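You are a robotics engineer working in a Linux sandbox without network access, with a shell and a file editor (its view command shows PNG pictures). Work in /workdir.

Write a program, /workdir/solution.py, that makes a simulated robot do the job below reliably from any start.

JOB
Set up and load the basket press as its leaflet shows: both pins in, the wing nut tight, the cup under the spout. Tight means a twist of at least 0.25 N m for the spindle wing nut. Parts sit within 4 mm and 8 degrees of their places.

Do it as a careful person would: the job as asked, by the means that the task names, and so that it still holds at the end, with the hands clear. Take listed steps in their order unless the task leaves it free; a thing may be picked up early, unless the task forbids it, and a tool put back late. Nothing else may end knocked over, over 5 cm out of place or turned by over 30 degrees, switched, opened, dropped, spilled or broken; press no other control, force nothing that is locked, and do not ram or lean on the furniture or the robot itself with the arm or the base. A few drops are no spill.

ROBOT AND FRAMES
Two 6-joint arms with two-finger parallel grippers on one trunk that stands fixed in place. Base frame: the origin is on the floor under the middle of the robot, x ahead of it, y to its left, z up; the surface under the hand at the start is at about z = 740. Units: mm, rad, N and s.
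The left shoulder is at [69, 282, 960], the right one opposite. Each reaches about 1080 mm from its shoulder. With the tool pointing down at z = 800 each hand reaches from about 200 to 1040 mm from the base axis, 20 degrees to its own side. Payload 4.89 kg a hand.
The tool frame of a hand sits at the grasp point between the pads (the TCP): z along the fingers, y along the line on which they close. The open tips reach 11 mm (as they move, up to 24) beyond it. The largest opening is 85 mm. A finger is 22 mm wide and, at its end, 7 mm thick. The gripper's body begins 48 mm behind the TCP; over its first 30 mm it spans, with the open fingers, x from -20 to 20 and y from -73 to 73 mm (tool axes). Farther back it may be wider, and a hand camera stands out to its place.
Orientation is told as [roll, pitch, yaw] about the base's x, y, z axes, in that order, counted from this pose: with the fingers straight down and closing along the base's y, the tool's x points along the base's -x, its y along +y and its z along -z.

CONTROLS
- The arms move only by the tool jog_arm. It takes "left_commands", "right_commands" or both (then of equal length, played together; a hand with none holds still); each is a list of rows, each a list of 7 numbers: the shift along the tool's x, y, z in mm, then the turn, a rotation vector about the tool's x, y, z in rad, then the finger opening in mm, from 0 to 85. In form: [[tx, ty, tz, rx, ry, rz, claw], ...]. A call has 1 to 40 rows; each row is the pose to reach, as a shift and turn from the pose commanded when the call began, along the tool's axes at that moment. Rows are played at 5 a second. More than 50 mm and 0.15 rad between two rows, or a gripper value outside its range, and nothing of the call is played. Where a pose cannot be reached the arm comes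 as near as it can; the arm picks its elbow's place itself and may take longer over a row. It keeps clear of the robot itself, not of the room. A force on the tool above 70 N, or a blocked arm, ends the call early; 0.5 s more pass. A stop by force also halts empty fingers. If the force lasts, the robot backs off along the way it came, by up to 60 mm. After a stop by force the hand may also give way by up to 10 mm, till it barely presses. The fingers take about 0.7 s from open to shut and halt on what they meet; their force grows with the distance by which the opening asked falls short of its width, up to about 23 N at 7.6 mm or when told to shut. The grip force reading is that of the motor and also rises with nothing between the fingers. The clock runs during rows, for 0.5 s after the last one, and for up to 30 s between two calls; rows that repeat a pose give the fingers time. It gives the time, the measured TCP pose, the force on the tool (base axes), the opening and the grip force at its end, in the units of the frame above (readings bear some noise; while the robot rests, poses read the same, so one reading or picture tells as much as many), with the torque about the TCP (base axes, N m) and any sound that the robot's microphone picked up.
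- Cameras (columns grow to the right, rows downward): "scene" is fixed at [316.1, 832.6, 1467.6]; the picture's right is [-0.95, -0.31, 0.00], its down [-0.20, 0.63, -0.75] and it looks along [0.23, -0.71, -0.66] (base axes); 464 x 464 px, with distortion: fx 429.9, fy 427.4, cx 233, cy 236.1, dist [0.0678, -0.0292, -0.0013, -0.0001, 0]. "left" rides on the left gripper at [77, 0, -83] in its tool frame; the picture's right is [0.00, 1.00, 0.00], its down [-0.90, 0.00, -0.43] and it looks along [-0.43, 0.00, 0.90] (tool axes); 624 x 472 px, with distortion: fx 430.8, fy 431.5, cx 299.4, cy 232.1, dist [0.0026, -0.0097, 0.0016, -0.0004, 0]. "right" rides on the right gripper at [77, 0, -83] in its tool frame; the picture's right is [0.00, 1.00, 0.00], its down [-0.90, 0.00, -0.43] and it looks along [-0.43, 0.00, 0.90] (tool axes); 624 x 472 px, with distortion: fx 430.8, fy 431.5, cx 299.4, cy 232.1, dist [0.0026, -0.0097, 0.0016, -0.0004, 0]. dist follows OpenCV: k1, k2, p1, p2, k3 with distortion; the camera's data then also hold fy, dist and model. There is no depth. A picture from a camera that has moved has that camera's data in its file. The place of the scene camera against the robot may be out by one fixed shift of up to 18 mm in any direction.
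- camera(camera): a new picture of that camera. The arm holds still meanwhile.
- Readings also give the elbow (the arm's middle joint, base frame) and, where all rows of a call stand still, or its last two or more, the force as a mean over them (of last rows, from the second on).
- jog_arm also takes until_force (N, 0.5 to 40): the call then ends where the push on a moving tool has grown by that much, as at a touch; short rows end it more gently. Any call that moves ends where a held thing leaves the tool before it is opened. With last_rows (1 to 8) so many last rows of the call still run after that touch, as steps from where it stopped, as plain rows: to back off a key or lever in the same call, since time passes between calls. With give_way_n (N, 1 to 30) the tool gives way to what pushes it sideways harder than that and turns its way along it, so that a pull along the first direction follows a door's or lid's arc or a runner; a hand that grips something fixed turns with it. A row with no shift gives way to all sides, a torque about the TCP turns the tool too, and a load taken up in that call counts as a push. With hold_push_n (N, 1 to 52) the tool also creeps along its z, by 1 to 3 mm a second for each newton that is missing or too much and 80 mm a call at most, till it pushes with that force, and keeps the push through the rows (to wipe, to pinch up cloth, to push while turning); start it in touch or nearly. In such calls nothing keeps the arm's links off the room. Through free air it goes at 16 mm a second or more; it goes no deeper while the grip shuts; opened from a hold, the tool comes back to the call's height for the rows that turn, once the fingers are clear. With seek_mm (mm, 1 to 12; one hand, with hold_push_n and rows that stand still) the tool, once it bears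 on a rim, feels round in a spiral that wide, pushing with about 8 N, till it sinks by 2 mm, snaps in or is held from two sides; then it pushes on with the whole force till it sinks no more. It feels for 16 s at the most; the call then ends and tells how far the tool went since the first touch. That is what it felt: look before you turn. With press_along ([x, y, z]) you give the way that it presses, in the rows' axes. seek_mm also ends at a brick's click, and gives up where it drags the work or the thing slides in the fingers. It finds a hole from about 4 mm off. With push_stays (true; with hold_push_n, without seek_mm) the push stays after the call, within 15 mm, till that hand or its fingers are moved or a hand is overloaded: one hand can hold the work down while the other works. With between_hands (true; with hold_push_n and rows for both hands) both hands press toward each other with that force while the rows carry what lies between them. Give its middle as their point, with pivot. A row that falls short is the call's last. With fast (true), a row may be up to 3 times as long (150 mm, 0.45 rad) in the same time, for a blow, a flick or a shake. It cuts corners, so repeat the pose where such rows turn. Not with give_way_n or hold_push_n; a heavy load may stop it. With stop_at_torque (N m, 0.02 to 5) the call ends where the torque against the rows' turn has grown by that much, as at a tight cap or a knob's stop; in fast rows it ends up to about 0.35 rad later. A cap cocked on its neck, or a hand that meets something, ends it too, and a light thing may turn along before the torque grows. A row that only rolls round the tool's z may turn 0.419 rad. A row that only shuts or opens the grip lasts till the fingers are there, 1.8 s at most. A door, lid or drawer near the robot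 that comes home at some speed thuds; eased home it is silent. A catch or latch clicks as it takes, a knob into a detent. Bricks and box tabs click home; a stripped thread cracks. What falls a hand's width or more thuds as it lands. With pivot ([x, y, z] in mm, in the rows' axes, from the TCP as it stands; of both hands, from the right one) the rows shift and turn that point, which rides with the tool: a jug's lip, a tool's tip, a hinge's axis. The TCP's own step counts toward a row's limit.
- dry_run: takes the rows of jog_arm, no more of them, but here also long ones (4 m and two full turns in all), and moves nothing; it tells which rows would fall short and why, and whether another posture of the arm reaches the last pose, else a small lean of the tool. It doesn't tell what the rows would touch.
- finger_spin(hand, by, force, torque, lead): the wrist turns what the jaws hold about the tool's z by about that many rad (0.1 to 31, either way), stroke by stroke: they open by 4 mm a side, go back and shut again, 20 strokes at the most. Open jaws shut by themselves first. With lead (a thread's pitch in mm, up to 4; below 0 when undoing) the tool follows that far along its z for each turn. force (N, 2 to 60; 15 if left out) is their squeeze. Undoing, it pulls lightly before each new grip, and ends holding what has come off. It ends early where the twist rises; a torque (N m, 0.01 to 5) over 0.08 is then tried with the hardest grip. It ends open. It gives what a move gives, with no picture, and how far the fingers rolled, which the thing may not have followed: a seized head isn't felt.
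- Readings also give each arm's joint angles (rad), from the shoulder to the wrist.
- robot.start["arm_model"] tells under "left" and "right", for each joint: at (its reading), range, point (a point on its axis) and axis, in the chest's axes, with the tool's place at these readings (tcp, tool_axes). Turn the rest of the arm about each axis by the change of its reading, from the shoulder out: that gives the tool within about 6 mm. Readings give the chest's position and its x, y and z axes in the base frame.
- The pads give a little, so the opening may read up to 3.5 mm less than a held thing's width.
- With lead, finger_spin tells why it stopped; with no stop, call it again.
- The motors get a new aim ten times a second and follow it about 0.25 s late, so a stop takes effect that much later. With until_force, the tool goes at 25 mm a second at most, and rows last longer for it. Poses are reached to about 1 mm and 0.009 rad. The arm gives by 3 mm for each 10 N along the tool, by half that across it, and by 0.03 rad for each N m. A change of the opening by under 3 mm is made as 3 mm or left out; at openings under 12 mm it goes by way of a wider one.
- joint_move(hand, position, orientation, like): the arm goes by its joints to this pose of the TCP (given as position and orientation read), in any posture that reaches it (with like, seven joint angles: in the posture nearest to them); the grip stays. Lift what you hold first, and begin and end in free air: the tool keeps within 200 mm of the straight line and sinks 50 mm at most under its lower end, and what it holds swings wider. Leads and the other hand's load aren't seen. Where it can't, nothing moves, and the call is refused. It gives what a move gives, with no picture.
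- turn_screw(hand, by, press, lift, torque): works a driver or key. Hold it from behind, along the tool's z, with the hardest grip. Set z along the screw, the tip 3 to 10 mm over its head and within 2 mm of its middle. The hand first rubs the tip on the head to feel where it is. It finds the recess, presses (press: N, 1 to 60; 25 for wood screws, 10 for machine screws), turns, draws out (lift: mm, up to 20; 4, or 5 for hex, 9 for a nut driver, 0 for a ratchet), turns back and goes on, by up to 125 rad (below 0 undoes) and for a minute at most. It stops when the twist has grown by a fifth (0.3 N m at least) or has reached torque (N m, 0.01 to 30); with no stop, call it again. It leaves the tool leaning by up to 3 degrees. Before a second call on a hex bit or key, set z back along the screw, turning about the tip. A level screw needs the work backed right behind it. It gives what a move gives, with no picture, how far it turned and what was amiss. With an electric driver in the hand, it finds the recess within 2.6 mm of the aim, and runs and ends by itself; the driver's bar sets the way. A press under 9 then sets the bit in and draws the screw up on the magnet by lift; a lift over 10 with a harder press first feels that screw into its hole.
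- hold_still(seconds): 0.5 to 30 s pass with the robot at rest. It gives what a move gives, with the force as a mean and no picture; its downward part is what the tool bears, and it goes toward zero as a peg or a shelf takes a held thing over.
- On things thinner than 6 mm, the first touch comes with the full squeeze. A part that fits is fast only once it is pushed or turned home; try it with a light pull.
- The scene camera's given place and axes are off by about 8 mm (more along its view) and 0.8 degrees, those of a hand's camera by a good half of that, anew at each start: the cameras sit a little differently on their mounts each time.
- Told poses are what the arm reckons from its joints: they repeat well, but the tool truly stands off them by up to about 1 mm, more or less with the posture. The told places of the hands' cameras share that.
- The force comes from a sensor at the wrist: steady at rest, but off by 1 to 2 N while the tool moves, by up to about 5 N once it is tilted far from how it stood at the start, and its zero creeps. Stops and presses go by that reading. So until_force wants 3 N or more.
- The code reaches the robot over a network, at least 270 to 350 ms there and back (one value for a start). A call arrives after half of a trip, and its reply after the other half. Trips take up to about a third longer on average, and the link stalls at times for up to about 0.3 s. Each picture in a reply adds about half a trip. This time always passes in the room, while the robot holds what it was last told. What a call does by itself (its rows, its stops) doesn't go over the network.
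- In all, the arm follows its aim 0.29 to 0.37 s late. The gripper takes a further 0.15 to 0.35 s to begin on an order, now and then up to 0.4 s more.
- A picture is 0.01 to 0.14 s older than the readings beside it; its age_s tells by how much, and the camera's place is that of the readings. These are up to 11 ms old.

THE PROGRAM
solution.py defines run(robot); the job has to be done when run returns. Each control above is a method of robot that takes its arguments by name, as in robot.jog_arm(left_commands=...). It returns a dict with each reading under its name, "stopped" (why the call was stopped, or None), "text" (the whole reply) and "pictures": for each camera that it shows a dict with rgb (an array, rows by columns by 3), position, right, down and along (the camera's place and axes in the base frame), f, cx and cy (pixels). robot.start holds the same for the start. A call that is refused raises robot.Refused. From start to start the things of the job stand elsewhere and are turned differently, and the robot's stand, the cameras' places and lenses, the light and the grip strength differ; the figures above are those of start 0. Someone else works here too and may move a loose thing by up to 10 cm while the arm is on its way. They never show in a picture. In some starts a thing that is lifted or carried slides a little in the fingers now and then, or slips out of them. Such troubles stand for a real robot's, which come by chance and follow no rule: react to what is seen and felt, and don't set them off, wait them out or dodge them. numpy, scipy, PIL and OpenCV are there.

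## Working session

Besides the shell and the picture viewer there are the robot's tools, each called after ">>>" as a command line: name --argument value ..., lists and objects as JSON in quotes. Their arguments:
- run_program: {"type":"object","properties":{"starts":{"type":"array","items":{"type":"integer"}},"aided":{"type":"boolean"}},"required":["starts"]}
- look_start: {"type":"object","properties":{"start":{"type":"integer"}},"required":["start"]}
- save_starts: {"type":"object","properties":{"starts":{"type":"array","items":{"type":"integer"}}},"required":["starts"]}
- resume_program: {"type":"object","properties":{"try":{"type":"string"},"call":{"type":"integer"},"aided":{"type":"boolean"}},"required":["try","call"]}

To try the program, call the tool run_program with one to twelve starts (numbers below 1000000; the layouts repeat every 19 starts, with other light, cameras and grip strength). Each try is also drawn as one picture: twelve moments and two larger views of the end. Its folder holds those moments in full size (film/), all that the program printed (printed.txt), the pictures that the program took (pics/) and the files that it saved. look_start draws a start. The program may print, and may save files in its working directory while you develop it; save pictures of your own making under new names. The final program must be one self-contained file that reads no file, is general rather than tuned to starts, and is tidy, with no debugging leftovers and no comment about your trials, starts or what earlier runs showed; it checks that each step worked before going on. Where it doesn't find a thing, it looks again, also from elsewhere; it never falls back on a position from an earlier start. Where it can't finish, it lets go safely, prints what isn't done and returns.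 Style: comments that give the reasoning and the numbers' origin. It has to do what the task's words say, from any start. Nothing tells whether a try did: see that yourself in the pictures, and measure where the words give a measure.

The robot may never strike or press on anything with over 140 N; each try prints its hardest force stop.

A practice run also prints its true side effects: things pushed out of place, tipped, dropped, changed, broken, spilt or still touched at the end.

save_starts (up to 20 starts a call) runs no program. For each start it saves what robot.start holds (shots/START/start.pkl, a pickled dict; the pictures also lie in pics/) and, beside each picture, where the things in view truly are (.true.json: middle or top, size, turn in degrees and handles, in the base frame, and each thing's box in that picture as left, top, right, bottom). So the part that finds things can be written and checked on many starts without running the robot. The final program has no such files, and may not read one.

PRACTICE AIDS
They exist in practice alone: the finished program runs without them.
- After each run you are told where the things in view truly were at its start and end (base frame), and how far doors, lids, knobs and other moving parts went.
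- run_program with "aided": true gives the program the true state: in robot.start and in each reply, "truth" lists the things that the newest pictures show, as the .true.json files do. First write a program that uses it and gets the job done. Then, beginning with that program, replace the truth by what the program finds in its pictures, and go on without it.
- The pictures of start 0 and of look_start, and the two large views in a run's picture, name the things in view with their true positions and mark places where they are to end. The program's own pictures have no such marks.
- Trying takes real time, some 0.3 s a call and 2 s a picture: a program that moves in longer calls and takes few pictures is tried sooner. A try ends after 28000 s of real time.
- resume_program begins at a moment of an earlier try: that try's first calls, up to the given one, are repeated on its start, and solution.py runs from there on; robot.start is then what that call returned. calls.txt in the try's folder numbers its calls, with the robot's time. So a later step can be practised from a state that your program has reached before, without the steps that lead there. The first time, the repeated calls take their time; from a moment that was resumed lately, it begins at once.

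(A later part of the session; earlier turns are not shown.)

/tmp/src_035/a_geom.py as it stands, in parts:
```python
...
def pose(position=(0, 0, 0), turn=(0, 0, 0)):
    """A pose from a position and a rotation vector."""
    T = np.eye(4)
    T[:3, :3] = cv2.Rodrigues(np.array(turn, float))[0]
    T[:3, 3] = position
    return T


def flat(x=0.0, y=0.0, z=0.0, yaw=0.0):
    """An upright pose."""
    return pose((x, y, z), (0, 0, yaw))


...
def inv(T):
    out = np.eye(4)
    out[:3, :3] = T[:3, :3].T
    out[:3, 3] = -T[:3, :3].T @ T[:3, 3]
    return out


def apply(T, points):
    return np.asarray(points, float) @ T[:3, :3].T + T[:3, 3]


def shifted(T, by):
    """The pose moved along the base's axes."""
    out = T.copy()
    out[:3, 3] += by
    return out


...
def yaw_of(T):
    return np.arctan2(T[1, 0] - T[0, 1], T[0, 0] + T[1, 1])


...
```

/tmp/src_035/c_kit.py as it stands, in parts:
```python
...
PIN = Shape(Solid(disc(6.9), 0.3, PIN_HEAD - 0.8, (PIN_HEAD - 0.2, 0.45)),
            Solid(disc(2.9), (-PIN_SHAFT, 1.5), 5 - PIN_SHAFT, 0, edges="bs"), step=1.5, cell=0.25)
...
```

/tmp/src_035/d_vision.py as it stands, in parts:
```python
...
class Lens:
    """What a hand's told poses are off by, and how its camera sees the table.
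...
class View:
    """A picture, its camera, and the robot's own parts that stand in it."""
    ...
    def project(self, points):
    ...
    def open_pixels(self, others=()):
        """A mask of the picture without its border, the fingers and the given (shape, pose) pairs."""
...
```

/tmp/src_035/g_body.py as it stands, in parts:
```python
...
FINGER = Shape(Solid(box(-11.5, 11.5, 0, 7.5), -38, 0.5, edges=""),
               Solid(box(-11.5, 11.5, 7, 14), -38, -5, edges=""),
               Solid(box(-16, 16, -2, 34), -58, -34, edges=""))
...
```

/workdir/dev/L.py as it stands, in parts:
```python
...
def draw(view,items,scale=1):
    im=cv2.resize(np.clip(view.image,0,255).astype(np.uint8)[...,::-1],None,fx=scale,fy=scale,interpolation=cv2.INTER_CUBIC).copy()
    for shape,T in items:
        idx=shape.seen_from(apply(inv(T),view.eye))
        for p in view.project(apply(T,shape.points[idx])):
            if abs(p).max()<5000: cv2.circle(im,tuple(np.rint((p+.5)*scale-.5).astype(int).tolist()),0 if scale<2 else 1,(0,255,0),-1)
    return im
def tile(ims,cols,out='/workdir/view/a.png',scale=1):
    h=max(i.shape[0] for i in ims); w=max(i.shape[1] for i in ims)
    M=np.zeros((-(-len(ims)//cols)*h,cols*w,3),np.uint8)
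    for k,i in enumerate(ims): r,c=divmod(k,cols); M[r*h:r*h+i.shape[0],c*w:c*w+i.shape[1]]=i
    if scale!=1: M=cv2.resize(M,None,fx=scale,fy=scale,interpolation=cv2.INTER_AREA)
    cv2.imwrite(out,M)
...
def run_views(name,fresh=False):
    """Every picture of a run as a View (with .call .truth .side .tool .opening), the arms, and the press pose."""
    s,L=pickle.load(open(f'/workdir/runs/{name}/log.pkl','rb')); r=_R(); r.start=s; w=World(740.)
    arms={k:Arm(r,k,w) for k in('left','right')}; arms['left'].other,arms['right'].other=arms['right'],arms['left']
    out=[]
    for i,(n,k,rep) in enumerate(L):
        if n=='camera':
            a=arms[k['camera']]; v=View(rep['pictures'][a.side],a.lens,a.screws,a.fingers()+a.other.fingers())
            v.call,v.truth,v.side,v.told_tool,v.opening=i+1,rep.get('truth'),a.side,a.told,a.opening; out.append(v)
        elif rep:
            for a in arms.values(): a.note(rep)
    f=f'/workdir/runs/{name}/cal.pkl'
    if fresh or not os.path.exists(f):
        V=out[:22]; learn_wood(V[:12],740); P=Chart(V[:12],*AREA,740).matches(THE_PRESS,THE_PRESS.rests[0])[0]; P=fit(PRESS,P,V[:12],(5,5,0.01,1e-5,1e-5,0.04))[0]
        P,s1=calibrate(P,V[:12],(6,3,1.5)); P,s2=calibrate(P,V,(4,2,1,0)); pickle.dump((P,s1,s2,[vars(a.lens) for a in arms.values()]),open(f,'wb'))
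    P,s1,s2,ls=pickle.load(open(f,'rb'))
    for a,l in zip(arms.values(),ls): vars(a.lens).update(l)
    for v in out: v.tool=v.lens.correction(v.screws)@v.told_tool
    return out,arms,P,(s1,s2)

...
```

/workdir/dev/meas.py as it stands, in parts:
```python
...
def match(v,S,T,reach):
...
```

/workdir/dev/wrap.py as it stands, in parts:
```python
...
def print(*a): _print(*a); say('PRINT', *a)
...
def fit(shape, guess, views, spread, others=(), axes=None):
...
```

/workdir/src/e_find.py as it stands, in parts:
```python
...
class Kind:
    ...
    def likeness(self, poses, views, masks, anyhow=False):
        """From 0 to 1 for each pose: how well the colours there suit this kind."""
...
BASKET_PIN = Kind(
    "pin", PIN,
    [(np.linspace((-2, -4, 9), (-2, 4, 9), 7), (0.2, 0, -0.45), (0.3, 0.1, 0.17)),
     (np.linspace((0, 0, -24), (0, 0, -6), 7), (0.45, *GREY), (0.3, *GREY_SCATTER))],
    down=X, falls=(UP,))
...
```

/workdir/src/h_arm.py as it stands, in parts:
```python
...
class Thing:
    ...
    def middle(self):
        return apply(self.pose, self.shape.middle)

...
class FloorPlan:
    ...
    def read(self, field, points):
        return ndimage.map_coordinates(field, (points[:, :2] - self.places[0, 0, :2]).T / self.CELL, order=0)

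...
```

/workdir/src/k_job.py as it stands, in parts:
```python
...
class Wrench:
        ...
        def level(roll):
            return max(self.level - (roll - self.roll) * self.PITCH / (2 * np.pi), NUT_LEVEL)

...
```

```bash
cd /workdir; sed -n 120,260p src/e_find.py | head -150; cat src/f_hunt.py
```

```text
    best, best_yaw = -np.inf, 0.0
    for yaw in np.arange(turns) * period / turns:
        cells, weights, score = np.rint(turned(points[:, :2], yaw) / cell).astype(int) + half, values(yaw), 0
        for z, field in maps.items():
            pattern, here = np.zeros((2 * half + 1, 2 * half + 1, *field.shape[2:]), np.float32), points[:, 2] == z
            np.add.at(pattern, tuple(cells[here].T), weights[here])
            score = score + cv2.matchTemplate(field, pattern, cv2.TM_CCORR) / len(points)
        best, best_yaw = np.maximum(best, score), np.where(score > best, yaw, best_yaw)
    return best, best_yaw


class Chart:
    """Bird's-eye maps of the part of the table between two corners, made from several views."""

    def __init__(self, views, low, high, table, others=()):
        self.views, self.low, self.high, self.table, self.others = views, low, high, table, others
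        self.masks = [view.open_pixels(others) for view in views]
        self.layers = {}

    def grid(self, cell, height=0.0):
        x, y = np.meshgrid(*(np.arange(self.low[k], self.high[k], cell) for k in (0, 1)), indexing="ij")
        return np.dstack([x, y, np.full(x.shape, self.table + height)])

    def laid_out(self, cell, height):
        """Each view's image on the plane at that height, and where on it the view has sight."""
        points = self.grid(cell, height)
        for view, mask in zip(self.views, self.masks):
            pixels = view.project(points).astype(np.float32)
            blur = 0.35 * cell * view.focal[0] / max(view.eye[2] - points[0, 0, 2], 100)
            yield (cv2.remap(cv2.GaussianBlur(view.image, (0, 0), blur), pixels, None, cv2.INTER_LINEAR),
                   cv2.erode(cv2.remap(mask, pixels, None, cv2.INTER_NEAREST), None))

    def edges(self, cell, height):
        """Per cell the edge there, as a vector at twice its angle and at most 1 long."""
        if (cell, height) not in self.layers:
            total, count = 0, 0
            for colour, seen in self.laid_out(cell, height):
                x, y = (cv2.Sobel(colour, -1, *order, scale=1 / 8) for order in ((0, 1), (1, 0)))
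                edge = np.dstack([(y * y - x * x).sum(2), -2 * (x * y).sum(2)])
                edge /= np.linalg.norm(edge, axis=2, keepdims=True) + (2.5 * EDGE_FLOOR) ** 2
                total, count = total + edge * seen[..., None], count + seen[..., None]
            self.layers[cell, height] = np.float16(total / np.maximum(count, 1))
        return np.float32(self.layers[cell, height])

    def matches(self, kind, rest):
        """Poses of a kind on the table that suit the edges and the colours, the likeliest first."""
        def doubled(yaw):
            return np.c_[np.cos(2 * (rest.headings + yaw)), np.sin(2 * (rest.headings + yaw))]

        maps = {z: self.edges(kind.cell, z) for z in set(rest.points[:, 2])}
        best, yaws = best_turns(maps, rest.points, doubled, kind.cell, rest.period)
        peaks = np.nonzero((best == ndimage.maximum_filter(best, 3)) & (best > 0.08))
        poses = [flat(*place, yaw) @ rest.pose for place, yaw in zip(self.grid(kind.cell)[peaks], yaws[peaks])]
        if not poses:
            return []
        scores = best[peaks] * np.hstack([kind.likeness(some, self.views, self.masks) for some in batches(poses, 2000)])
        return [poses[k] for k in np.argsort(-scores)[:300] if scores[k] > 0.15 * scores.max()]

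    def find(self, kind, others, rests, tries=10):
        """(quality, pose) of what looks like a kind and overlaps none of the others, the best first."""
        found, spread = [], (1.5 * kind.cell, 1.5 * kind.cell, 0.01, 1e-5, 1e-5, 0.12)
        for rest in rests:
            tried = []
            for guess in self.matches(kind, rest):
                repeated = any(d < 10 and a < 0.3 for d, a in (gap(guess, T) for T in tried))
                if len(tried) < tries and not repeated and not overlaps(kind.shape, guess, others):
                    tried.append(guess)
                    T, support = fit(kind.shape, guess, self.views, spread, others)
                    found.append((support * kind.likeness([T], self.views, self.masks)[0] ** 0.5, T))
        kept = []
        for quality, T in sorted(found, key=lambda pair: -pair[0]):
            if not overlaps(kind.shape, T, others + [(kind.shape, U) for _, U in kept]):
                kept.append((quality, T))
        return kept

    def easel(self):
        """The pose of the easel whose outline covers most white paper and least table, or None."""
        views, votes = [view.coarser(4) for view in self.views], []
        for view, mask in zip(views, self.masks):
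            bright, red, blue = np.moveaxis(tint(view.image) - view.lens.wood, -1, 0)
            # Paper is 0.22 to 0.38 bluer than the wood, worn wood up to 0.15. Dark print says
            # nothing, nor does the olive shade behind the panel.
            paper, wood = np.abs(blue - red - 0.31) < 0.13, (blue - red < 0.15) & (red > -0.08)
            votes.append((paper - 2.0 * wood) * (bright > -0.4) * cv2.resize(mask, view.size, interpolation=cv2.INTER_NEAREST))
        corners = apply(EASEL_REST, [(x, z, y) for x, z in ((0, 0), (193, 0), (151, 265)) for y in (-210, 210)])

        def covered(poses, penalty=2.0):
            points, total = np.array([apply(T, corners) for T in poses]), 0
            for view, vote in zip(views, votes):
                weights = np.maximum(vote, -penalty).ravel()
                total += np.array([cv2.fillConvexPoly(np.zeros_like(vote), cv2.convexHull(pixels), 1).ravel() @ weights
                                   for pixels in np.clip(view.project(points), -2e4, 2e4).astype(np.int32)])
            return total

        rng = np.random.default_rng(0)
        tries = rng.uniform((*self.low, self.table, 0), (*self.high, self.table, 2 * np.pi), (2000, 4))
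        for scatter in (90, 70, 50, 35, 20, 12, 6):  # mm; while it is wide, a near miss costs little
            kept = tries[np.argsort(-covered([flat(*row) for row in tries], 35 / scatter))[:30]]
            tries = kept[rng.integers(30, size=600)] + rng.normal(size=(600, 4)) * scatter * (1, 1, 0, 1 / 200)
            tries[:200, 3] += rng.integers(4, size=200) * np.pi / 2
            tries[-30:] = kept
        scores = covered([flat(*row) for row in tries])
        if scores.max() < 700:  # pixels; the end of an easel at the border of one view has more
            return None
        # The outline hardly tells front from back; the edges do.
        return max((fit(EASEL, flat(*tries[scores.argmax()]) @ flat(yaw=turn) @ EASEL_REST, self.views,
                        (10, 10, 0.01, 1e-5, 1e-5, 0.05), self.others) for turn in (0, np.pi)),
                   key=lambda pair: pair[1] * covered([pair[0] @ inv(EASEL_REST)])[0])[0]

    def bare(self, cell):
        """Per cell, whether most views show plain wood there."""
        odd, plain = 0, 0
        for view, (colour, seen) in zip(self.views, self.laid_out(cell, 0)):
            tints = tint(colour) - view.lens.wood
            slope = np.hypot(*np.gradient(tints[..., 0]))
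            strange = (np.abs(tints[..., 1:]).max(2) > 0.09) | (slope > 0.1)
            odd, plain = odd + seen * strange, plain + seen * ~strange
        return plain > odd


def overlaps(shape, T, others):
    """Whether a good part of the shape would lie in one of the (shape, pose) pairs, or the reverse."""
    def sunk(distances):
        return (distances < -1.5).mean() > 0.1 or (distances < 2).mean() > 0.5

    return any(sunk(a.distance(apply(D, b.points[::5])))
               for other, U in others
               if np.linalg.norm(apply(T, shape.middle) - apply(U, other.middle)) < shape.radius + other.radius
               for a, b, D in ((shape, other, inv(T) @ U), (other, shape, inv(U) @ T)))


def learn_wood(views, table):
    """Note each camera's tint of the table, which fills most of what it sees."""
    spots = np.array([(x, y, table) for x in range(400, 900, 10) for y in range(-450, 450, 10)])
    for lens in {view.lens for view in views}:
        seen = [view.sample(view.project(spots)[None])[0][view.shows(spots)] for view in views if view.lens is lens]
        lens.wood = tint(np.median(np.vstack(seen), 0))


# --------------------------------------------------------------------------------------
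# Finding again: a part that has fallen may lie anyhow, and on anything. It is sought
# among the edges that neither the survey's pictures nor the known things account for.
# --------------------------------------------------------------------------------------
SPHERE = Rotation.random(400, 0).apply(UP)  # directions some 10 degrees apart


@functools.lru_cache(maxsize=None)
def sketches(shape):
    """For each direction of SPHERE, the indices of 40 edge points that show from there."""
    seen = (shape.seen_from(shape.middle + 300 * way) for way in SPHERE)
    return np.array([index[np.linspace(0, len(index) - 1, 40).astype(int)] for index in seen])


def changes(view, old, table, gone):
    """From 0 to 1 per pixel: how much a view differs from an older one from the same place.

    gone: the (shape, pose) pairs that have left since. All counts as new where they were.
    """
    pixels = old.project(view.on_plane(np.dstack(np.meshgrid(*map(np.arange, view.size))), table + 20))
    before, now = (cv2.GaussianBlur(tint(image), (0, 0), 1) for image in (old.sample(pixels), view.image))
    now -= np.median(now - before, (0, 1))  # the exposure follows what is in view
    square = np.ones((5, 5), np.uint8)  # the pictures match to within two pixels
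    excess = now - np.clip(now, cv2.erode(before, square), cv2.dilate(before, square))
    # Brightness counts little, since shadows change it as well.
    change = cv2.dilate(np.clip(np.linalg.norm(excess / (0.3, 0.06, 0.06), axis=2) - 0.3, 0, 1), square)
    return np.float16(np.where(view.open_pixels(gone), change, np.maximum(change, 0.7)) * old.frames(pixels))


class Clues:
    """A view's unexplained edges, and for eight directions the distance to the nearest of them."""

    def __init__(self, view, shape, others):
        self.view, self.shape, self.mask = view, shape, view.open_pixels()
        known = np.zeros_like(self.mask)
        for other, T in others:
            points = apply(T, other.points[other.seen_from(apply(inv(T), view.eye))])
            u, v = np.rint(view.project(points[view.shows(points, others)])).astype(int).T
            known[v, u] = 1
        self.weight = np.float16(view.news * self.mask * (1 - 0.8 * cv2.dilate(known, np.ones((5, 5), np.uint8))))
        colour, blur = (tint(view.image) * HUE_WEIGHTS, 1.5) if shape.by_hue else (view.image, 0.5)
        x, y = (cv2.Sobel(cv2.GaussianBlur(np.float32(colour), (0, 0), blur), -1, *order) for order in ((1, 0), (0, 1)))
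        floor = 8 * EDGE_FLOOR  # Sobel gives eight times the slope
        edges = cv2.Canny(np.int16(x), np.int16(y), 0.5 * floor, 1.5 * floor, L2gradient=True)
        self.edges = (edges > 0) & (self.weight > 0.1)
        heading = np.arctan2(-2 * (x * y).sum(2), (y * y - x * x).sum(2)) / 2
        lines = (self.edges & (np.abs(wrap(heading - k * np.pi / 8, np.pi)) < 0.3) for k in range(8))
        distances = (cv2.distanceTransform(np.uint8(~line), cv2.DIST_L2, 3) for line in lines)
        self.thirds = np.dstack([cv2.convertScaleAbs(distance, alpha=3) for distance in distances])  # of a pixel

    def spots(self, table, rng):
        """Points at random heights on the sight lines of the edges, the more the newer these are."""
        v, u = np.nonzero(self.edges)
        pixels = np.repeat(np.c_[u, v], 8, axis=0)
        share = self.weight[pixels[:, 1], pixels[:, 0]] ** 2 * ((self.view.eye[2] - table) / 500) ** 2
        pixels = pixels[rng.random(len(pixels)) < share]
        return self.view.on_plane(pixels, table + rng.exponential(45, len(pixels)))

    def hits(self, poses, width):
        """Per pose, how many of its 40 points lie within about width mm of an edge, and how many are in view."""
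        view, shape, turns = self.view, self.shape, poses[:, :3, :3]
        sight = view.eye - poses[:, :3, 3] - turns @ shape.middle
        index = sketches(shape)[((sight[:, None] @ turns)[:, 0] @ SPHERE.T).argmax(1)]
        points = shape.points[index] @ turns.swapaxes(1, 2) + poses[:, None, :3, 3]
        pixels = view.project(points)
        along = view.project(points + shape.along[index] @ turns.swapaxes(1, 2)) - pixels
        heading = np.rint(np.arctan2(along[..., 1], along[..., 0]) * 8 / np.pi).astype(int) % 8
        u, v = np.moveaxis(np.clip(np.rint(pixels).astype(int), 0, view.size - 1), -1, 0)
        miss = self.thirds[v, u, heading] / 3 * np.linalg.norm(sight, axis=1)[:, None] / view.focal[0]
        return (np.float32(self.weight[v, u]) ** 0.5 / (1 + (miss / width) ** 2)).sum(1), self.mask[v, u].sum(1)


class Hunt:
    """The search for a kind in some views, among the known (shape, pose) pairs."""

    def __init__(self, kind, views, table, others):
        self.kind, self.views, self.table, self.others = kind, views, table, others
        self.clues, self.rng = [Clues(view, kind.shape, others) for view in views], np.random.default_rng(0)
        self.spots = np.zeros((0, 3))
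        for clues in self.clues:
            spots = clues.spots(table, self.rng)
            heights = np.min([spots[:, 2] - table] + [shape.distance(apply(inv(T), spots)) for shape, T in others], 0)
            spots = spots[(heights > 0) & (heights < 25)]  # a part rests on something
            self.spots = np.vstack([self.spots, spots[clues.view.shows(spots, others)]])

    def varied(self, poses, twists):
        """The poses shifted along the base's axes, and turned about the shape's middle."""
        middle, out = self.kind.shape.middle, poses.copy()
        out[:, :3, :3] = Rotation.from_rotvec(twists[:, 3:]).as_matrix() @ poses[:, :3, :3]
        out[:, :3, 3] += twists[:, :3] + (poses - out)[:, :3, :3] @ middle
        return out

    def sunk(self, poses):
        """How far the shape would reach into the table at each pose."""
        corners = self.kind.shape.corners
        bottom = (poses[:, 2, :3] @ corners[::len(corners) // 40 + 1].T).min(1) + poses[:, 2, 3]
        return np.maximum(self.table - bottom, 0)

    def scores(self, poses, width):
        hit, seen = np.sum([clues.hits(poses, width) for clues in self.clues], axis=0)
        likeness = self.kind.likeness(poses, self.views, [clues.mask for clues in self.clues], anyhow=True)
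        return hit / (seen + 20) * likeness ** 0.5 / (1 + (self.sunk(poses) / (2 * width)) ** 2)

    def climb(self, spots, count=16000):
        """The best (score, pose) near some spots: of many random poses the better ones are varied, ever less."""
        rng, shape, size = self.rng, self.kind.shape, self.kind.shape.radius
        rests = [shifted(T, -apply(T, shape.middle)) for rest in self.kind.rests
                 for T in (flat(yaw=yaw) @ rest.pose for yaw in np.arange(90) * np.pi / 45)]
        poses = self.varied(rng.choice(rests, count), np.c_[
            rng.choice(spots, count) + rng.normal(size=(count, 3)) * size * (0.3, 0.3, 0.15),
            rng.normal(size=(count, 3)) * rng.choice([0, 0.2, 0.7], (count, 1))])
        poses[:, 2, 3] += self.sunk(poses)
        scores = np.hstack([self.scores(some, 0.12 * size) for some in batches(poses, 4000)])
        for keep, share in ((240, 0.12), (160, 0.1), (100, 0.08), (60, 0.06), (40, 0.045), (30, 0.03), (20, 0.02)):
            parents = poses[np.argsort(-scores)[:keep]]
            poses = np.tile(parents, (5000 // keep, 1, 1))
            twists = rng.normal(size=(len(poses), 6)) * rng.uniform(0.3, 1.2, (len(poses), 1)) * np.repeat((size, 1.7), 3)
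            poses = np.vstack([parents, self.varied(poses, share * twists)])
            scores = self.scores(poses, max(0.7 * share * size, 1.0))
            best = scores.reshape(-1, keep).argmax(0) * keep + np.arange(keep)
            poses, scores = poses[best], scores[best]
        return scores.max(), poses[scores.argmax()]

    def leads(self, least):
        """Poses in which the kind may lie, the likeliest first. True ones score 0.2 to 0.6."""
        spots, shape = self.spots, self.kind.shape
        while len(spots) > 20:
            score, T = self.climb(spots)
            if score < least:
                return
            yield T
            for clues in self.clues:  # its edges are not to count again
                clues.weight *= clues.view.open_pixels([(shape, T)])
            spots = spots[np.linalg.norm((spots - apply(T, shape.middle))[:, :2], axis=1) > shape.radius + 25]

    def possible(self, T):
        """Whether a part can lie at T: on a known thing, or so low that the table or some clutter bears it."""
        shape = self.kind.shape
        points = apply(T, shape.points[::5])
        borne = any(other.distance(apply(inv(U), points)).min() < 4 for other, U in self.others)
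        return (borne or points[:, 2].min() < self.table + 30) and not overlaps(shape, T, self.others)

    def identify(self, lead, views):
        """The (quality, pose) of the part near a lead, as some close views have it."""
        kind, shape, masks = self.kind, self.kind.shape, [view.open_pixels() for view in views]

        def rated(T, spread=(2, 2, 2, 0.06, 0.06, 0.06)):
            T, support = fit(shape, T, views, spread, self.others)
            # Only a half tells by its colours which way up it is. Of the others, the lower end is merely darker.
            ways_up = [T] if kind in HALVES else [T, T @ about(shape.middle, np.pi * X)]
            likeness = kind.likeness(ways_up, views, masks, anyhow=True).max()
            return support * likeness ** 0.5 * self.possible(T), kind.plainest(T)

        def best(finds):
            return max(finds, key=lambda pair: pair[0] + 0.03 * kind.upright(pair[1]))

        point, size = apply(lead, shape.middle), shape.high - shape.low
        near = self.spots[np.linalg.norm((self.spots - point)[:, :2], axis=1) < shape.radius + 25]
        quality, T = rated(lead)
        for spots in (np.vstack([near, point]), [point]) * 2:
            quality, T = best([(quality, T), rated(self.climb(spots)[1])])
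            if quality > kind.bar:
                break
        # A part may look almost the same when it is turned so as to fill the same box, or on by a few staves.
        twins = [T @ about(shape.middle, turn.as_rotvec()) @ flat(yaw=staves * np.pi / 10)
                 for turn in Rotation.create_group("O") if np.abs(np.abs(turn.apply(size)) - size).max() < 7
                 for staves in (range(-3, 4) if kind in HALVES else [0])]
        quality, T = best(map(rated, twins))
        # If it looks as well standing on the table, it is taken to do so.
        standing = flat(z=self.table, yaw=yaw_of(T @ inv(kind.rest))) @ kind.rest
        standing = shifted(standing, (apply(T, shape.middle) - apply(standing, shape.middle)) * (1, 1, 0))
        standing = rated(standing, (2, 2, 0.01, 1e-5, 1e-5, 0.06))
        return standing if standing[0] > quality - 0.04 else (quality, T)
```

```bash
cd /workdir; nproc; cat > /tmp/pinset2.py <<'E'
exec(open('/workdir/dev/L.py').read())
import re
def crop(v,pt,h=110):
    p=np.rint(v.project(np.array([pt]))[0]).astype(int); lo=np.clip(p-h,0,v.size-20); hi=np.minimum(p+h,v.size)
    u=copy.copy(v); u.shades=v.shades[lo[1]:hi[1],lo[0]:hi[0]].copy(); u.size=np.array(u.shades.shape[1::-1]); u.centre=v.centre-lo
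    d=dict(vars(u)); d['lens']=vars(v.lens); d['blockers']=[T for _,T in v.blockers]; d.pop('truth'); return d
out=[]
for run in sys.argv[2:]:
    f=f'/workdir/runs/{run}/trace.txt'
    if not os.path.exists(f): continue
    L=open(f).read().split('\n'); todo=[]
    for a,b in zip(L,L[1:]):
        m=re.match(r'\[(\d+) \d+s\] fit pin 2v sup ([\d.]+) moved \[(.*?)\] \[(.*?)\]',a)
        n=re.match(r'\[(\d+) \d+s\] see_again \[(.*?)\] ERR \[(.*?)\] TRUE \[(.*?)\] yaw (\S+) tilt (\S+)',b)
        if m and n: todo.append((int(m[1]),np.array(m[3].split(),float),np.array(m[4].split(),float),np.array(n[2].split(),float),np.array(n[4].split(','),float),float(n[5]),float(n[6])))
    if not todo: continue
    V,arms,P,s=run_views(run)
    for c,moved_,turn,got,true,yaw,tilt in todo:
        vs=[v for v in V if v.call<=c][-2:]
        out.append(dict(run=run,call=c,views=[crop(v,true) for v in vs],guess=got-moved_,got=got,true=true,yaw=yaw,tilt=tilt,table=P[2,3]))
    print(run,len(todo),flush=True); del V
pickle.dump(out,open(sys.argv[1],'wb'))
E
R=$(ls runs/*/log.pkl | sed 's/runs\///; s/\/log.pkl//'); A=$(echo "$R" | grep -E "^(036|033|016_start47)"); B=$(echo "$R" | grep -E "^(035|026)"); (timeout 550 python /tmp/pinset2.py /tmp/pinA.pkl $A > /tmp/pa.txt 2>&1 &  timeout 550 python /tmp/pinset2.py /tmp/pinB.pkl $B > /tmp/pb.txt 2>&1; wait); tail -3 /tmp/pa.txt /tmp/pb.txt; ls -la /tmp/pin?.pkl
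```

```text
2
-rw-r--r-- 1 agent agent 54382052 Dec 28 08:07 /tmp/pinA.pkl
-rw-r--r-- 1 agent agent 21639033 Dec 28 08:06 /tmp/pinB.pkltail: option used in invalid context -- 3
```

```bash
cd /workdir; cat > /tmp/pt.py <<'E'
exec(open('/workdir/dev/L.py').read())
def mk(d):
    v=View.__new__(View); vars(v).update(d); v.lens=Lens(); vars(v.lens).update(d['lens']); v.blockers=[(FINGER,T) for T in d['blockers']]; return v
C=pickle.load(open('/tmp/pinA.pkl','rb'))+pickle.load(open('/tmp/pinB.pkl','rb'))
C=[c for c in C if abs(c['tilt']-90)<12 and np.linalg.norm(c['got']-c['true'])<20]
for c in C: c['V']=[mk(d) for d in c['views']]
def pinT(mid,yaw): return flat(*mid,yaw)@pose(turn=(0,np.pi/2,0))@flat(z=-PIN.middle[2])
def old(T,views):
    axes=flat(*apply(T,PIN.middle),yaw_of(T@inv(BASKET_PIN.rest)))
    U,s=fit(PIN,T,views,(3,3,1,1e-5,0.08,0.1),(),axes)
    return U,s*BASKET_PIN.likeness([U],views,[v.open_pixels() for v in views])[0]**.15
def new(T,views,ys=(-4,0,4),sy=1.5,p=0.5):
    axes=flat(*apply(T,PIN.middle),yaw_of(T@inv(BASKET_PIN.rest)))
    masks=[v.open_pixels() for v in views]; R=[]
    for y in ys:
        U,s=fit(PIN,shifted(T,y*axes[:3,1]),views,(3,sy,1,1e-5,0.08,0.1),(),axes)
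        l=BASKET_PIN.likeness([U],views,masks)[0]; R.append((s*l**p,s*l**.15,U))
    q,s,U=max(R,key=lambda r:r[0]); return U,s
def test(f,name,reps=2):
    rng=np.random.default_rng(0); E=[];bad=[]; t0=time.time()
    for c in C:
        for r in range(reps):
            yaw=np.radians(c['yaw']-90)
            g=(c['guess'] if r==0 else c['true']+(.4,.7,0)+rng.normal(size=3)*(2,2,.2))
            U,s=f(pinT(g,yaw+rng.normal()*.04),c['V']); e=apply(U,PIN.middle)-c['true']-(.4,.7,0)
            E.append((e@level(yaw),e@level(yaw+np.pi/2),s))
            if abs(E[-1][1])>2.3 or s<.3: bad.append((c['run'][4:],c['call'],r,np.round(E[-1],2).tolist()))
    E=np.array(E); print(name,len(E),'rms',np.sqrt((E[:,:2]**2).mean(0)),'bad',len(bad),'%.0fs'%(time.time()-t0)); 
    for b in bad: print('    ',b)
if __name__=='__main__':
    print(len(C)); test(old,'old'); test(new,'new')
E
python /tmp/pt.py; grep -c "" /tmp/pa.txt; cat /tmp/pa.txt | tr '\n' ';'
```

```text
129
old 258 rms [0.97 2.06] bad 57 8s
     ('start47', 110, 0, [-1.25, 3.6, 0.44])
     ('start47', 110, 1, [-1.2, 3.62, 0.44])
     ('start102', 134, 0, [-0.22, 2.61, 0.37])
     ('start102', 134, 1, [-0.29, 2.59, 0.36])
     ('start104', 117, 1, [-0.73, 2.63, 0.31])
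     ('start107', 95, 0, [0.05, -4.95, 0.32])
     ('start107', 95, 1, [0.49, 2.17, 0.27])
     ('start107', 111, 0, [-0.3, 5.45, 0.22])
     ('start107', 111, 1, [-0.28, 5.46, 0.21])
     ('start107', 129, 0, [1.77, 4.74, 0.27])
     ('start107', 129, 1, [0.91, 4.81, 0.25])
     ('start113', 207, 0, [-1.06, -4.91, 0.34])
     ('start113', 271, 0, [1.6, -4.32, 0.24])
     ('start113', 271, 1, [1.03, 6.26, 0.24])
     ('start200', 334, 1, [-0.55, -4.91, 0.29])
     ('start200', 381, 0, [0.26, 2.59, 0.38])
     ('start200', 381, 1, [-0.21, 2.6, 0.38])
     ('start201', 204, 0, [-0.07, -5.74, 0.22])
     ('start201', 204, 1, [-1.09, -5.8, 0.23])
     ('start202', 165, 0, [0.32, 4.3, 0.24])
     ('start202', 165, 1, [2.49, -4.51, 0.29])
     ('start202', 237, 0, [-2.3, -4.84, 0.32])
     ('start202', 237, 1, [-2.03, 4.04, 0.28])
     ('start203', 335, 0, [0.33, 2.02, 0.24])
     ('start203', 335, 1, [0.34, 2.03, 0.24])
     ('start203', 409, 0, [1.63, -2.29, 0.25])
     ('start203', 409, 1, [1.44, -2.16, 0.25])
     ('start204', 178, 0, [-2.07, -4.66, 0.19])
     ('start204', 178, 1, [-4.32, 3.32, 0.14])
     ('start204', 182, 0, [-1.1, -1.2, 0.19])
     ('start204', 182, 1, [-1.79, 0.17, 0.19])
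     ('start206', 267, 0, [-0.02, -2.34, 0.49])
     ('start207', 226, 0, [1.55, 0.5, 0.25])
     ('start207', 226, 1, [0.88, -4.66, 0.22])
     ('start210', 181, 1, [-1.04, 4.14, 0.33])
     ('start210', 343, 0, [-1.43, 4.1, 0.35])
     ('start210', 343, 1, [-1.4, 4.0, 0.35])
     ('start210', 364, 0, [0.37, 4.24, 0.36])
     ('start210', 364, 1, [0.56, 3.56, 0.36])
     ('start210', 385, 0, [-0.63, -4.81, 0.29])
     ('start210', 385, 1, [-0.96, -4.64, 0.29])
     ('start210', 389, 0, [-0.44, -4.7, 0.29])
     ('start210', 389, 1, [-0.67, -4.55, 0.29])
     ('start210', 393, 0, [-0.47, -4.88, 0.26])
     ('start210', 393, 1, [0.49, -4.75, 0.25])
     ('start210', 413, 0, [-0.53, 1.33, 0.3])
     ('start210', 413, 1, [-1.01, -4.79, 0.28])
     ('start210', 440, 0, [-0.5, -4.44, 0.3])
     ('start210', 440, 1, [-0.66, -4.41, 0.3])
     ('start210', 469, 0, [-0.96, -5.94, 0.25])
     ('start210', 469, 1, [-1.06, -4.98, 0.24])
     ('start210', 484, 0, [-0.19, -1.84, 0.23])
     ('start210', 484, 1, [0.12, -3.95, 0.23])
     ('start113', 131, 1, [-0.66, -5.53, 0.29])
     ('start118', 146, 0, [-0.39, 0.46, 0.22])
     ('start118', 146, 1, [-0.61, 0.45, 0.22])
     ('start122', 149, 1, [-1.2, 2.62, 0.42])
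new 258 rms [0.98 1.72] bad 47 22s
     ('start47', 110, 1, [-1.23, 3.57, 0.45])
     ('start102', 134, 0, [-0.2, 2.56, 0.36])
     ('start102', 134, 1, [-0.2, 2.55, 0.36])
     ('start107', 95, 1, [0.46, 2.05, 0.28])
     ('start107', 111, 0, [0.74, 0.56, 0.27])
     ('start107', 111, 1, [2.96, -2.57, 0.24])
     ('start107', 129, 0, [1.54, 4.63, 0.27])
     ('start107', 129, 1, [0.89, 4.72, 0.25])
     ('start113', 256, 0, [-0.76, -0.58, 0.28])
     ('start113', 256, 1, [0.14, 0.66, 0.29])
     ('start113', 271, 0, [1.01, 6.23, 0.25])
     ('start113', 271, 1, [0.25, -0.2, 0.24])
     ('start201', 204, 0, [0.45, -3.38, 0.24])
     ('start201', 204, 1, [-0.9, -5.82, 0.22])
     ('start202', 165, 0, [-0.39, -4.28, 0.31])
     ('start202', 165, 1, [0.03, -4.65, 0.27])
     ('start202', 237, 0, [-2.24, -4.89, 0.31])
     ('start202', 237, 1, [-2.42, -4.77, 0.32])
     ('start203', 335, 0, [0.74, -2.56, 0.22])
     ('start203', 335, 1, [-0.96, 4.41, 0.21])
     ('start203', 409, 0, [1.54, -2.23, 0.25])
     ('start203', 409, 1, [1.49, -1.99, 0.25])
     ('start204', 178, 0, [-1.49, -4.09, 0.19])
     ('start204', 178, 1, [-4.32, 5.83, 0.15])
     ('start204', 182, 0, [-1.74, 0.01, 0.17])
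     ('start204', 182, 1, [-1.75, 0.05, 0.19])
     ('start206', 267, 0, [-0.03, -2.47, 0.48])
     ('start206', 267, 1, [-0.16, -2.37, 0.5])
     ('start207', 226, 0, [1.42, 0.29, 0.3])
     ('start207', 226, 1, [1.48, 4.98, 0.22])
     ('start210', 343, 1, [1.79, -3.74, 0.31])
     ('start210', 364, 1, [0.52, 3.31, 0.37])
     ('start210', 385, 0, [-0.63, -4.83, 0.29])
     ('start210', 385, 1, [-1.24, -2.09, 0.26])
     ('start210', 389, 0, [-0.17, 2.34, 0.3])
     ('start210', 389, 1, [-0.25, 2.91, 0.28])
     ('start210', 393, 0, [-0.62, 3.84, 0.29])
     ('start210', 393, 1, [0.72, 4.07, 0.28])
     ('start210', 413, 1, [-0.91, 3.67, 0.25])
     ('start210', 440, 0, [-0.41, -4.47, 0.3])
     ('start210', 440, 1, [-0.66, -4.42, 0.3])
     ('start210', 469, 0, [-2.01, 3.55, 0.23])
     ('start210', 469, 1, [-2.01, 3.06, 0.25])
     ('start210', 484, 0, [0.12, -0.68, 0.26])
     ('start210', 484, 1, [-0.22, 6.43, 0.25])
     ('start118', 146, 0, [-0.53, 0.46, 0.23])
     ('start118', 146, 1, [0.34, -1.22, 0.19])
18
016_start47 3;033_start102 4;033_start103 6;033_start104 2;033_start107 5;033_start109 5;036_start113 7;036_start200 6;036_start201 4;036_start202 6;036_start203 6;036_start204 9;036_start205 3;036_start206 3;036_start207 5;036_start208 3;036_start209 4;036_start210 12;
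```

```bash
cd /workdir; cat > /tmp/pt2.py <<'E'
exec(open('/tmp/pt.py').read().replace("__main__","x"))
for c in C:
    R=[]
    for flip in (0,180):
      for dy in (-1,0,1):
        yaw=np.radians(c['yaw']+flip-90); T=pinT(c['true']+(.4,.7,.1)+dy*level(yaw+np.pi/2),yaw)
        U,s=fit(PIN,T,c['V'],(.7,.5,.3,1e-5,.03,.02),(),flat(*c['true'],yaw)); l=BASKET_PIN.likeness([U],c['V'],[v.open_pixels() for v in c['V']])[0]
        R.append((s*l**.5,flip,s,l,U))
    q,flip,c['s'],c['l'],c['best']=max(R,key=lambda r:r[0]); c['yaw']+=flip
print(np.percentile([c['s'] for c in C],[0,5,25,50,75]),np.percentile([c['l'] for c in C],[0,5,25,50,75]))
pickle.dump([{k:v for k,v in c.items() if k!='V'} for c in C],open('/tmp/pinC.pkl','wb'))
test(old,'old'); test(new,'new')
E
python /tmp/pt2.py
```

```text
[0.18 0.41 0.47 0.52 0.56] [0.24 0.46 0.55 0.6  0.66]
old 258 rms [0.99 1.4 ] bad 28 8s
     ('start47', 110, 0, [-1.25, 3.6, 0.44])
     ('start47', 110, 1, [-1.2, 3.62, 0.44])
     ('start102', 134, 0, [-0.22, 2.61, 0.37])
     ('start102', 134, 1, [-0.29, 2.59, 0.36])
     ('start104', 117, 1, [-0.73, 2.63, 0.31])
     ('start113', 207, 0, [-1.06, -4.91, 0.34])
     ('start200', 334, 0, [-0.53, 3.61, 0.36])
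     ('start200', 334, 1, [-0.63, 2.7, 0.44])
     ('start200', 381, 0, [0.26, 2.59, 0.38])
     ('start200', 381, 1, [-0.21, 2.6, 0.38])
     ('start204', 178, 0, [6.51, 1.55, 0.2])
     ('start204', 178, 1, [0.73, 0.49, 0.17])
     ('start204', 182, 0, [2.65, -1.89, 0.23])
     ('start204', 182, 1, [-1.44, -1.26, 0.16])
     ('start206', 267, 0, [-0.02, -2.34, 0.49])
     ('start210', 181, 1, [-1.04, 4.14, 0.33])
     ('start210', 343, 0, [-1.43, 4.1, 0.35])
     ('start210', 343, 1, [-1.4, 4.0, 0.35])
     ('start210', 364, 0, [0.37, 4.24, 0.36])
     ('start210', 364, 1, [0.56, 3.56, 0.36])
     ('start210', 385, 0, [-0.7, 3.6, 0.39])
     ('start210', 385, 1, [-0.67, 3.38, 0.38])
     ('start210', 389, 0, [-0.92, 3.58, 0.39])
     ('start210', 389, 1, [-1.01, 3.34, 0.38])
     ('start210', 413, 0, [-0.43, 2.65, 0.41])
     ('start210', 413, 1, [0.18, 4.25, 0.37])
     ('start113', 131, 1, [-0.66, -5.53, 0.29])
     ('start122', 149, 1, [-1.2, 2.62, 0.42])
new 258 rms [1.02 1.07] bad 13 22s
     ('start47', 110, 1, [-1.23, 3.57, 0.45])
     ('start102', 134, 0, [-0.2, 2.56, 0.36])
     ('start102', 134, 1, [-0.2, 2.55, 0.36])
     ('start204', 178, 0, [7.76, 1.9, 0.22])
     ('start204', 178, 1, [0.7, 0.56, 0.17])
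     ('start204', 182, 0, [2.49, -2.31, 0.23])
     ('start204', 182, 1, [1.46, -2.98, 0.23])
     ('start206', 267, 0, [-0.03, -2.47, 0.48])
     ('start206', 267, 1, [-0.16, -2.37, 0.5])
     ('start210', 343, 1, [1.79, -3.74, 0.31])
     ('start210', 364, 1, [0.52, 3.31, 0.37])
     ('start210', 385, 0, [-0.69, 3.57, 0.39])
     ('start210', 389, 0, [-0.91, 3.5, 0.39])
```

```bash
cd /workdir; cat > /tmp/pt3.py <<'E'
exec(open('/tmp/pt.py').read().replace("__main__","x"))
C=pickle.load(open('/tmp/pinC.pkl','rb'))
for c in C: c['V']=[mk(d) for d in c['views']]
if __name__=='__main__':
  ims=[]
  for run,call in (('start47',110),('start102',134),('start206',267),('start210',343),('start210',385),('start204',178)):
    c=next(c for c in C if c['run'][4:]==run and c['call']==call); yaw=np.radians(c['yaw']-90)
    U,s=old(pinT(c['guess'],yaw),c['V']); print(run,call,c['s'],c['l'],s,BASKET_PIN.likeness([U],c['V'],[v.open_pixels() for v in c['V']])[0])
    for T in (None,U):
      for v in c['V']:
        p=v.project(np.array([c['true']]))[0]; x,y=np.rint(p*2).astype(int)
        ims.append(draw(v,[(PIN,T)] if T is not None else [],2)[max(0,y-100):y+100,max(0,x-100):x+100])
  tile(ims,8)
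E
python /tmp/pt3.py
```

```text
start47 110 0.5406072095270439 0.6583518188114853 0.4384318055125077 0.1260267701408847
start102 134 0.47524072904661246 0.7139647771172641 0.3627933633233036 0.2018136333646441
start206 267 0.5188999179956365 0.6625272839305406 0.49312103169921473 0.5367564356153534
start210 343 0.30984738868063255 0.4595368913343001 0.3516145236030397 0.14812516893928993
start210 385 0.49394694043082515 0.6665167395092076 0.39441374444221267 0.15073720375804947
start204 178 0.17675333697415016 0.2394357545995094 0.1976100592377438 0.31633576289285675
```

View /workdir/view/a.png

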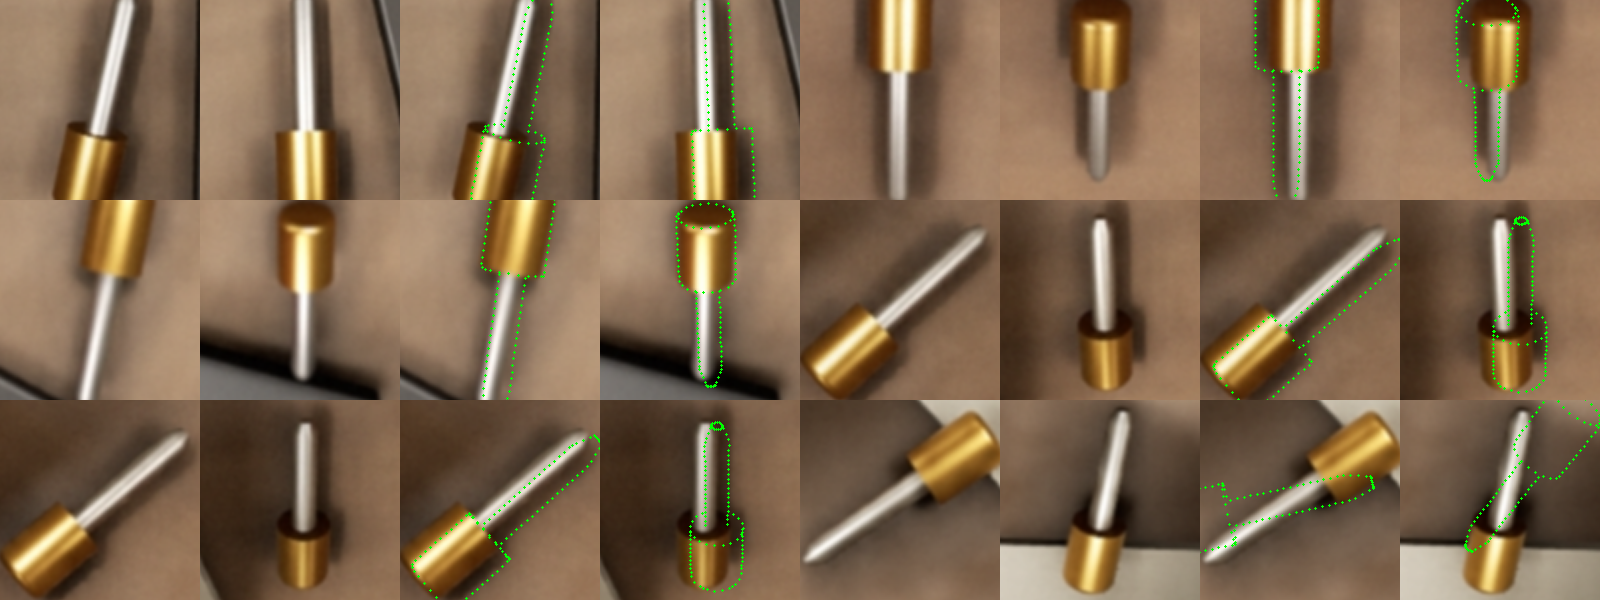

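```bash
cd /workdir; cat > /tmp/pt4.py <<'E'
exec(open('/tmp/pt3.py').read().replace("__main__'","x'").replace('"x"','"y"') if False else open('/tmp/pt3.py').read().split("if __name__")[0])
C=[c for c in C if c['run']!='036_start204' or c['call'] not in (178,182)]
test(lambda T,V:new(T,V,np.arange(-6,7,2),0.7),'7x0.7')
test(lambda T,V:new(T,V,np.arange(-6,7,1.5),0.5),'9x0.5')
def two(T,views):
    U,s=old(T,views)
    axes=flat(*apply(U,PIN.middle),yaw_of(U@inv(BASKET_PIN.rest))); masks=[v.open_pixels() for v in views]
    G=[shifted(U,y*axes[:3,1]) for y in np.arange(-7,7.1,.5)]
    G=G[int(BASKET_PIN.likeness(G,views,masks).argmax())]
    R=[]
    for W,s in (fit(PIN,G,views,(2,.7,.5,1e-5,0.05,0.05),(),axes),fit(PIN,U,views,(.5,.3,.3,1e-5,0.02,0.02),(),axes)):
        l=BASKET_PIN.likeness([W],views,masks)[0]; R.append((s*l**.5,s*l**.15,W))
    q,s,W=max(R,key=lambda r:r[0]); return W,s
test(two,'two')
E
python /tmp/pt4.py
```

```text
7x0.7 254 rms [0.88 0.89] bad 1 53s
     ('start209', 235, 1, [-1.86, 2.32, 0.59])
9x0.5 254 rms [0.88 0.9 ] bad 2 71s
     ('start206', 267, 1, [-0.21, -2.35, 0.5])
     ('start209', 235, 1, [-1.85, 2.39, 0.58])
two 254 rms [0.89 0.91] bad 2 22s
     ('start210', 343, 1, [-1.3, 2.83, 0.37])
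     ('start210', 413, 0, [0.21, 3.77, 0.45])
```

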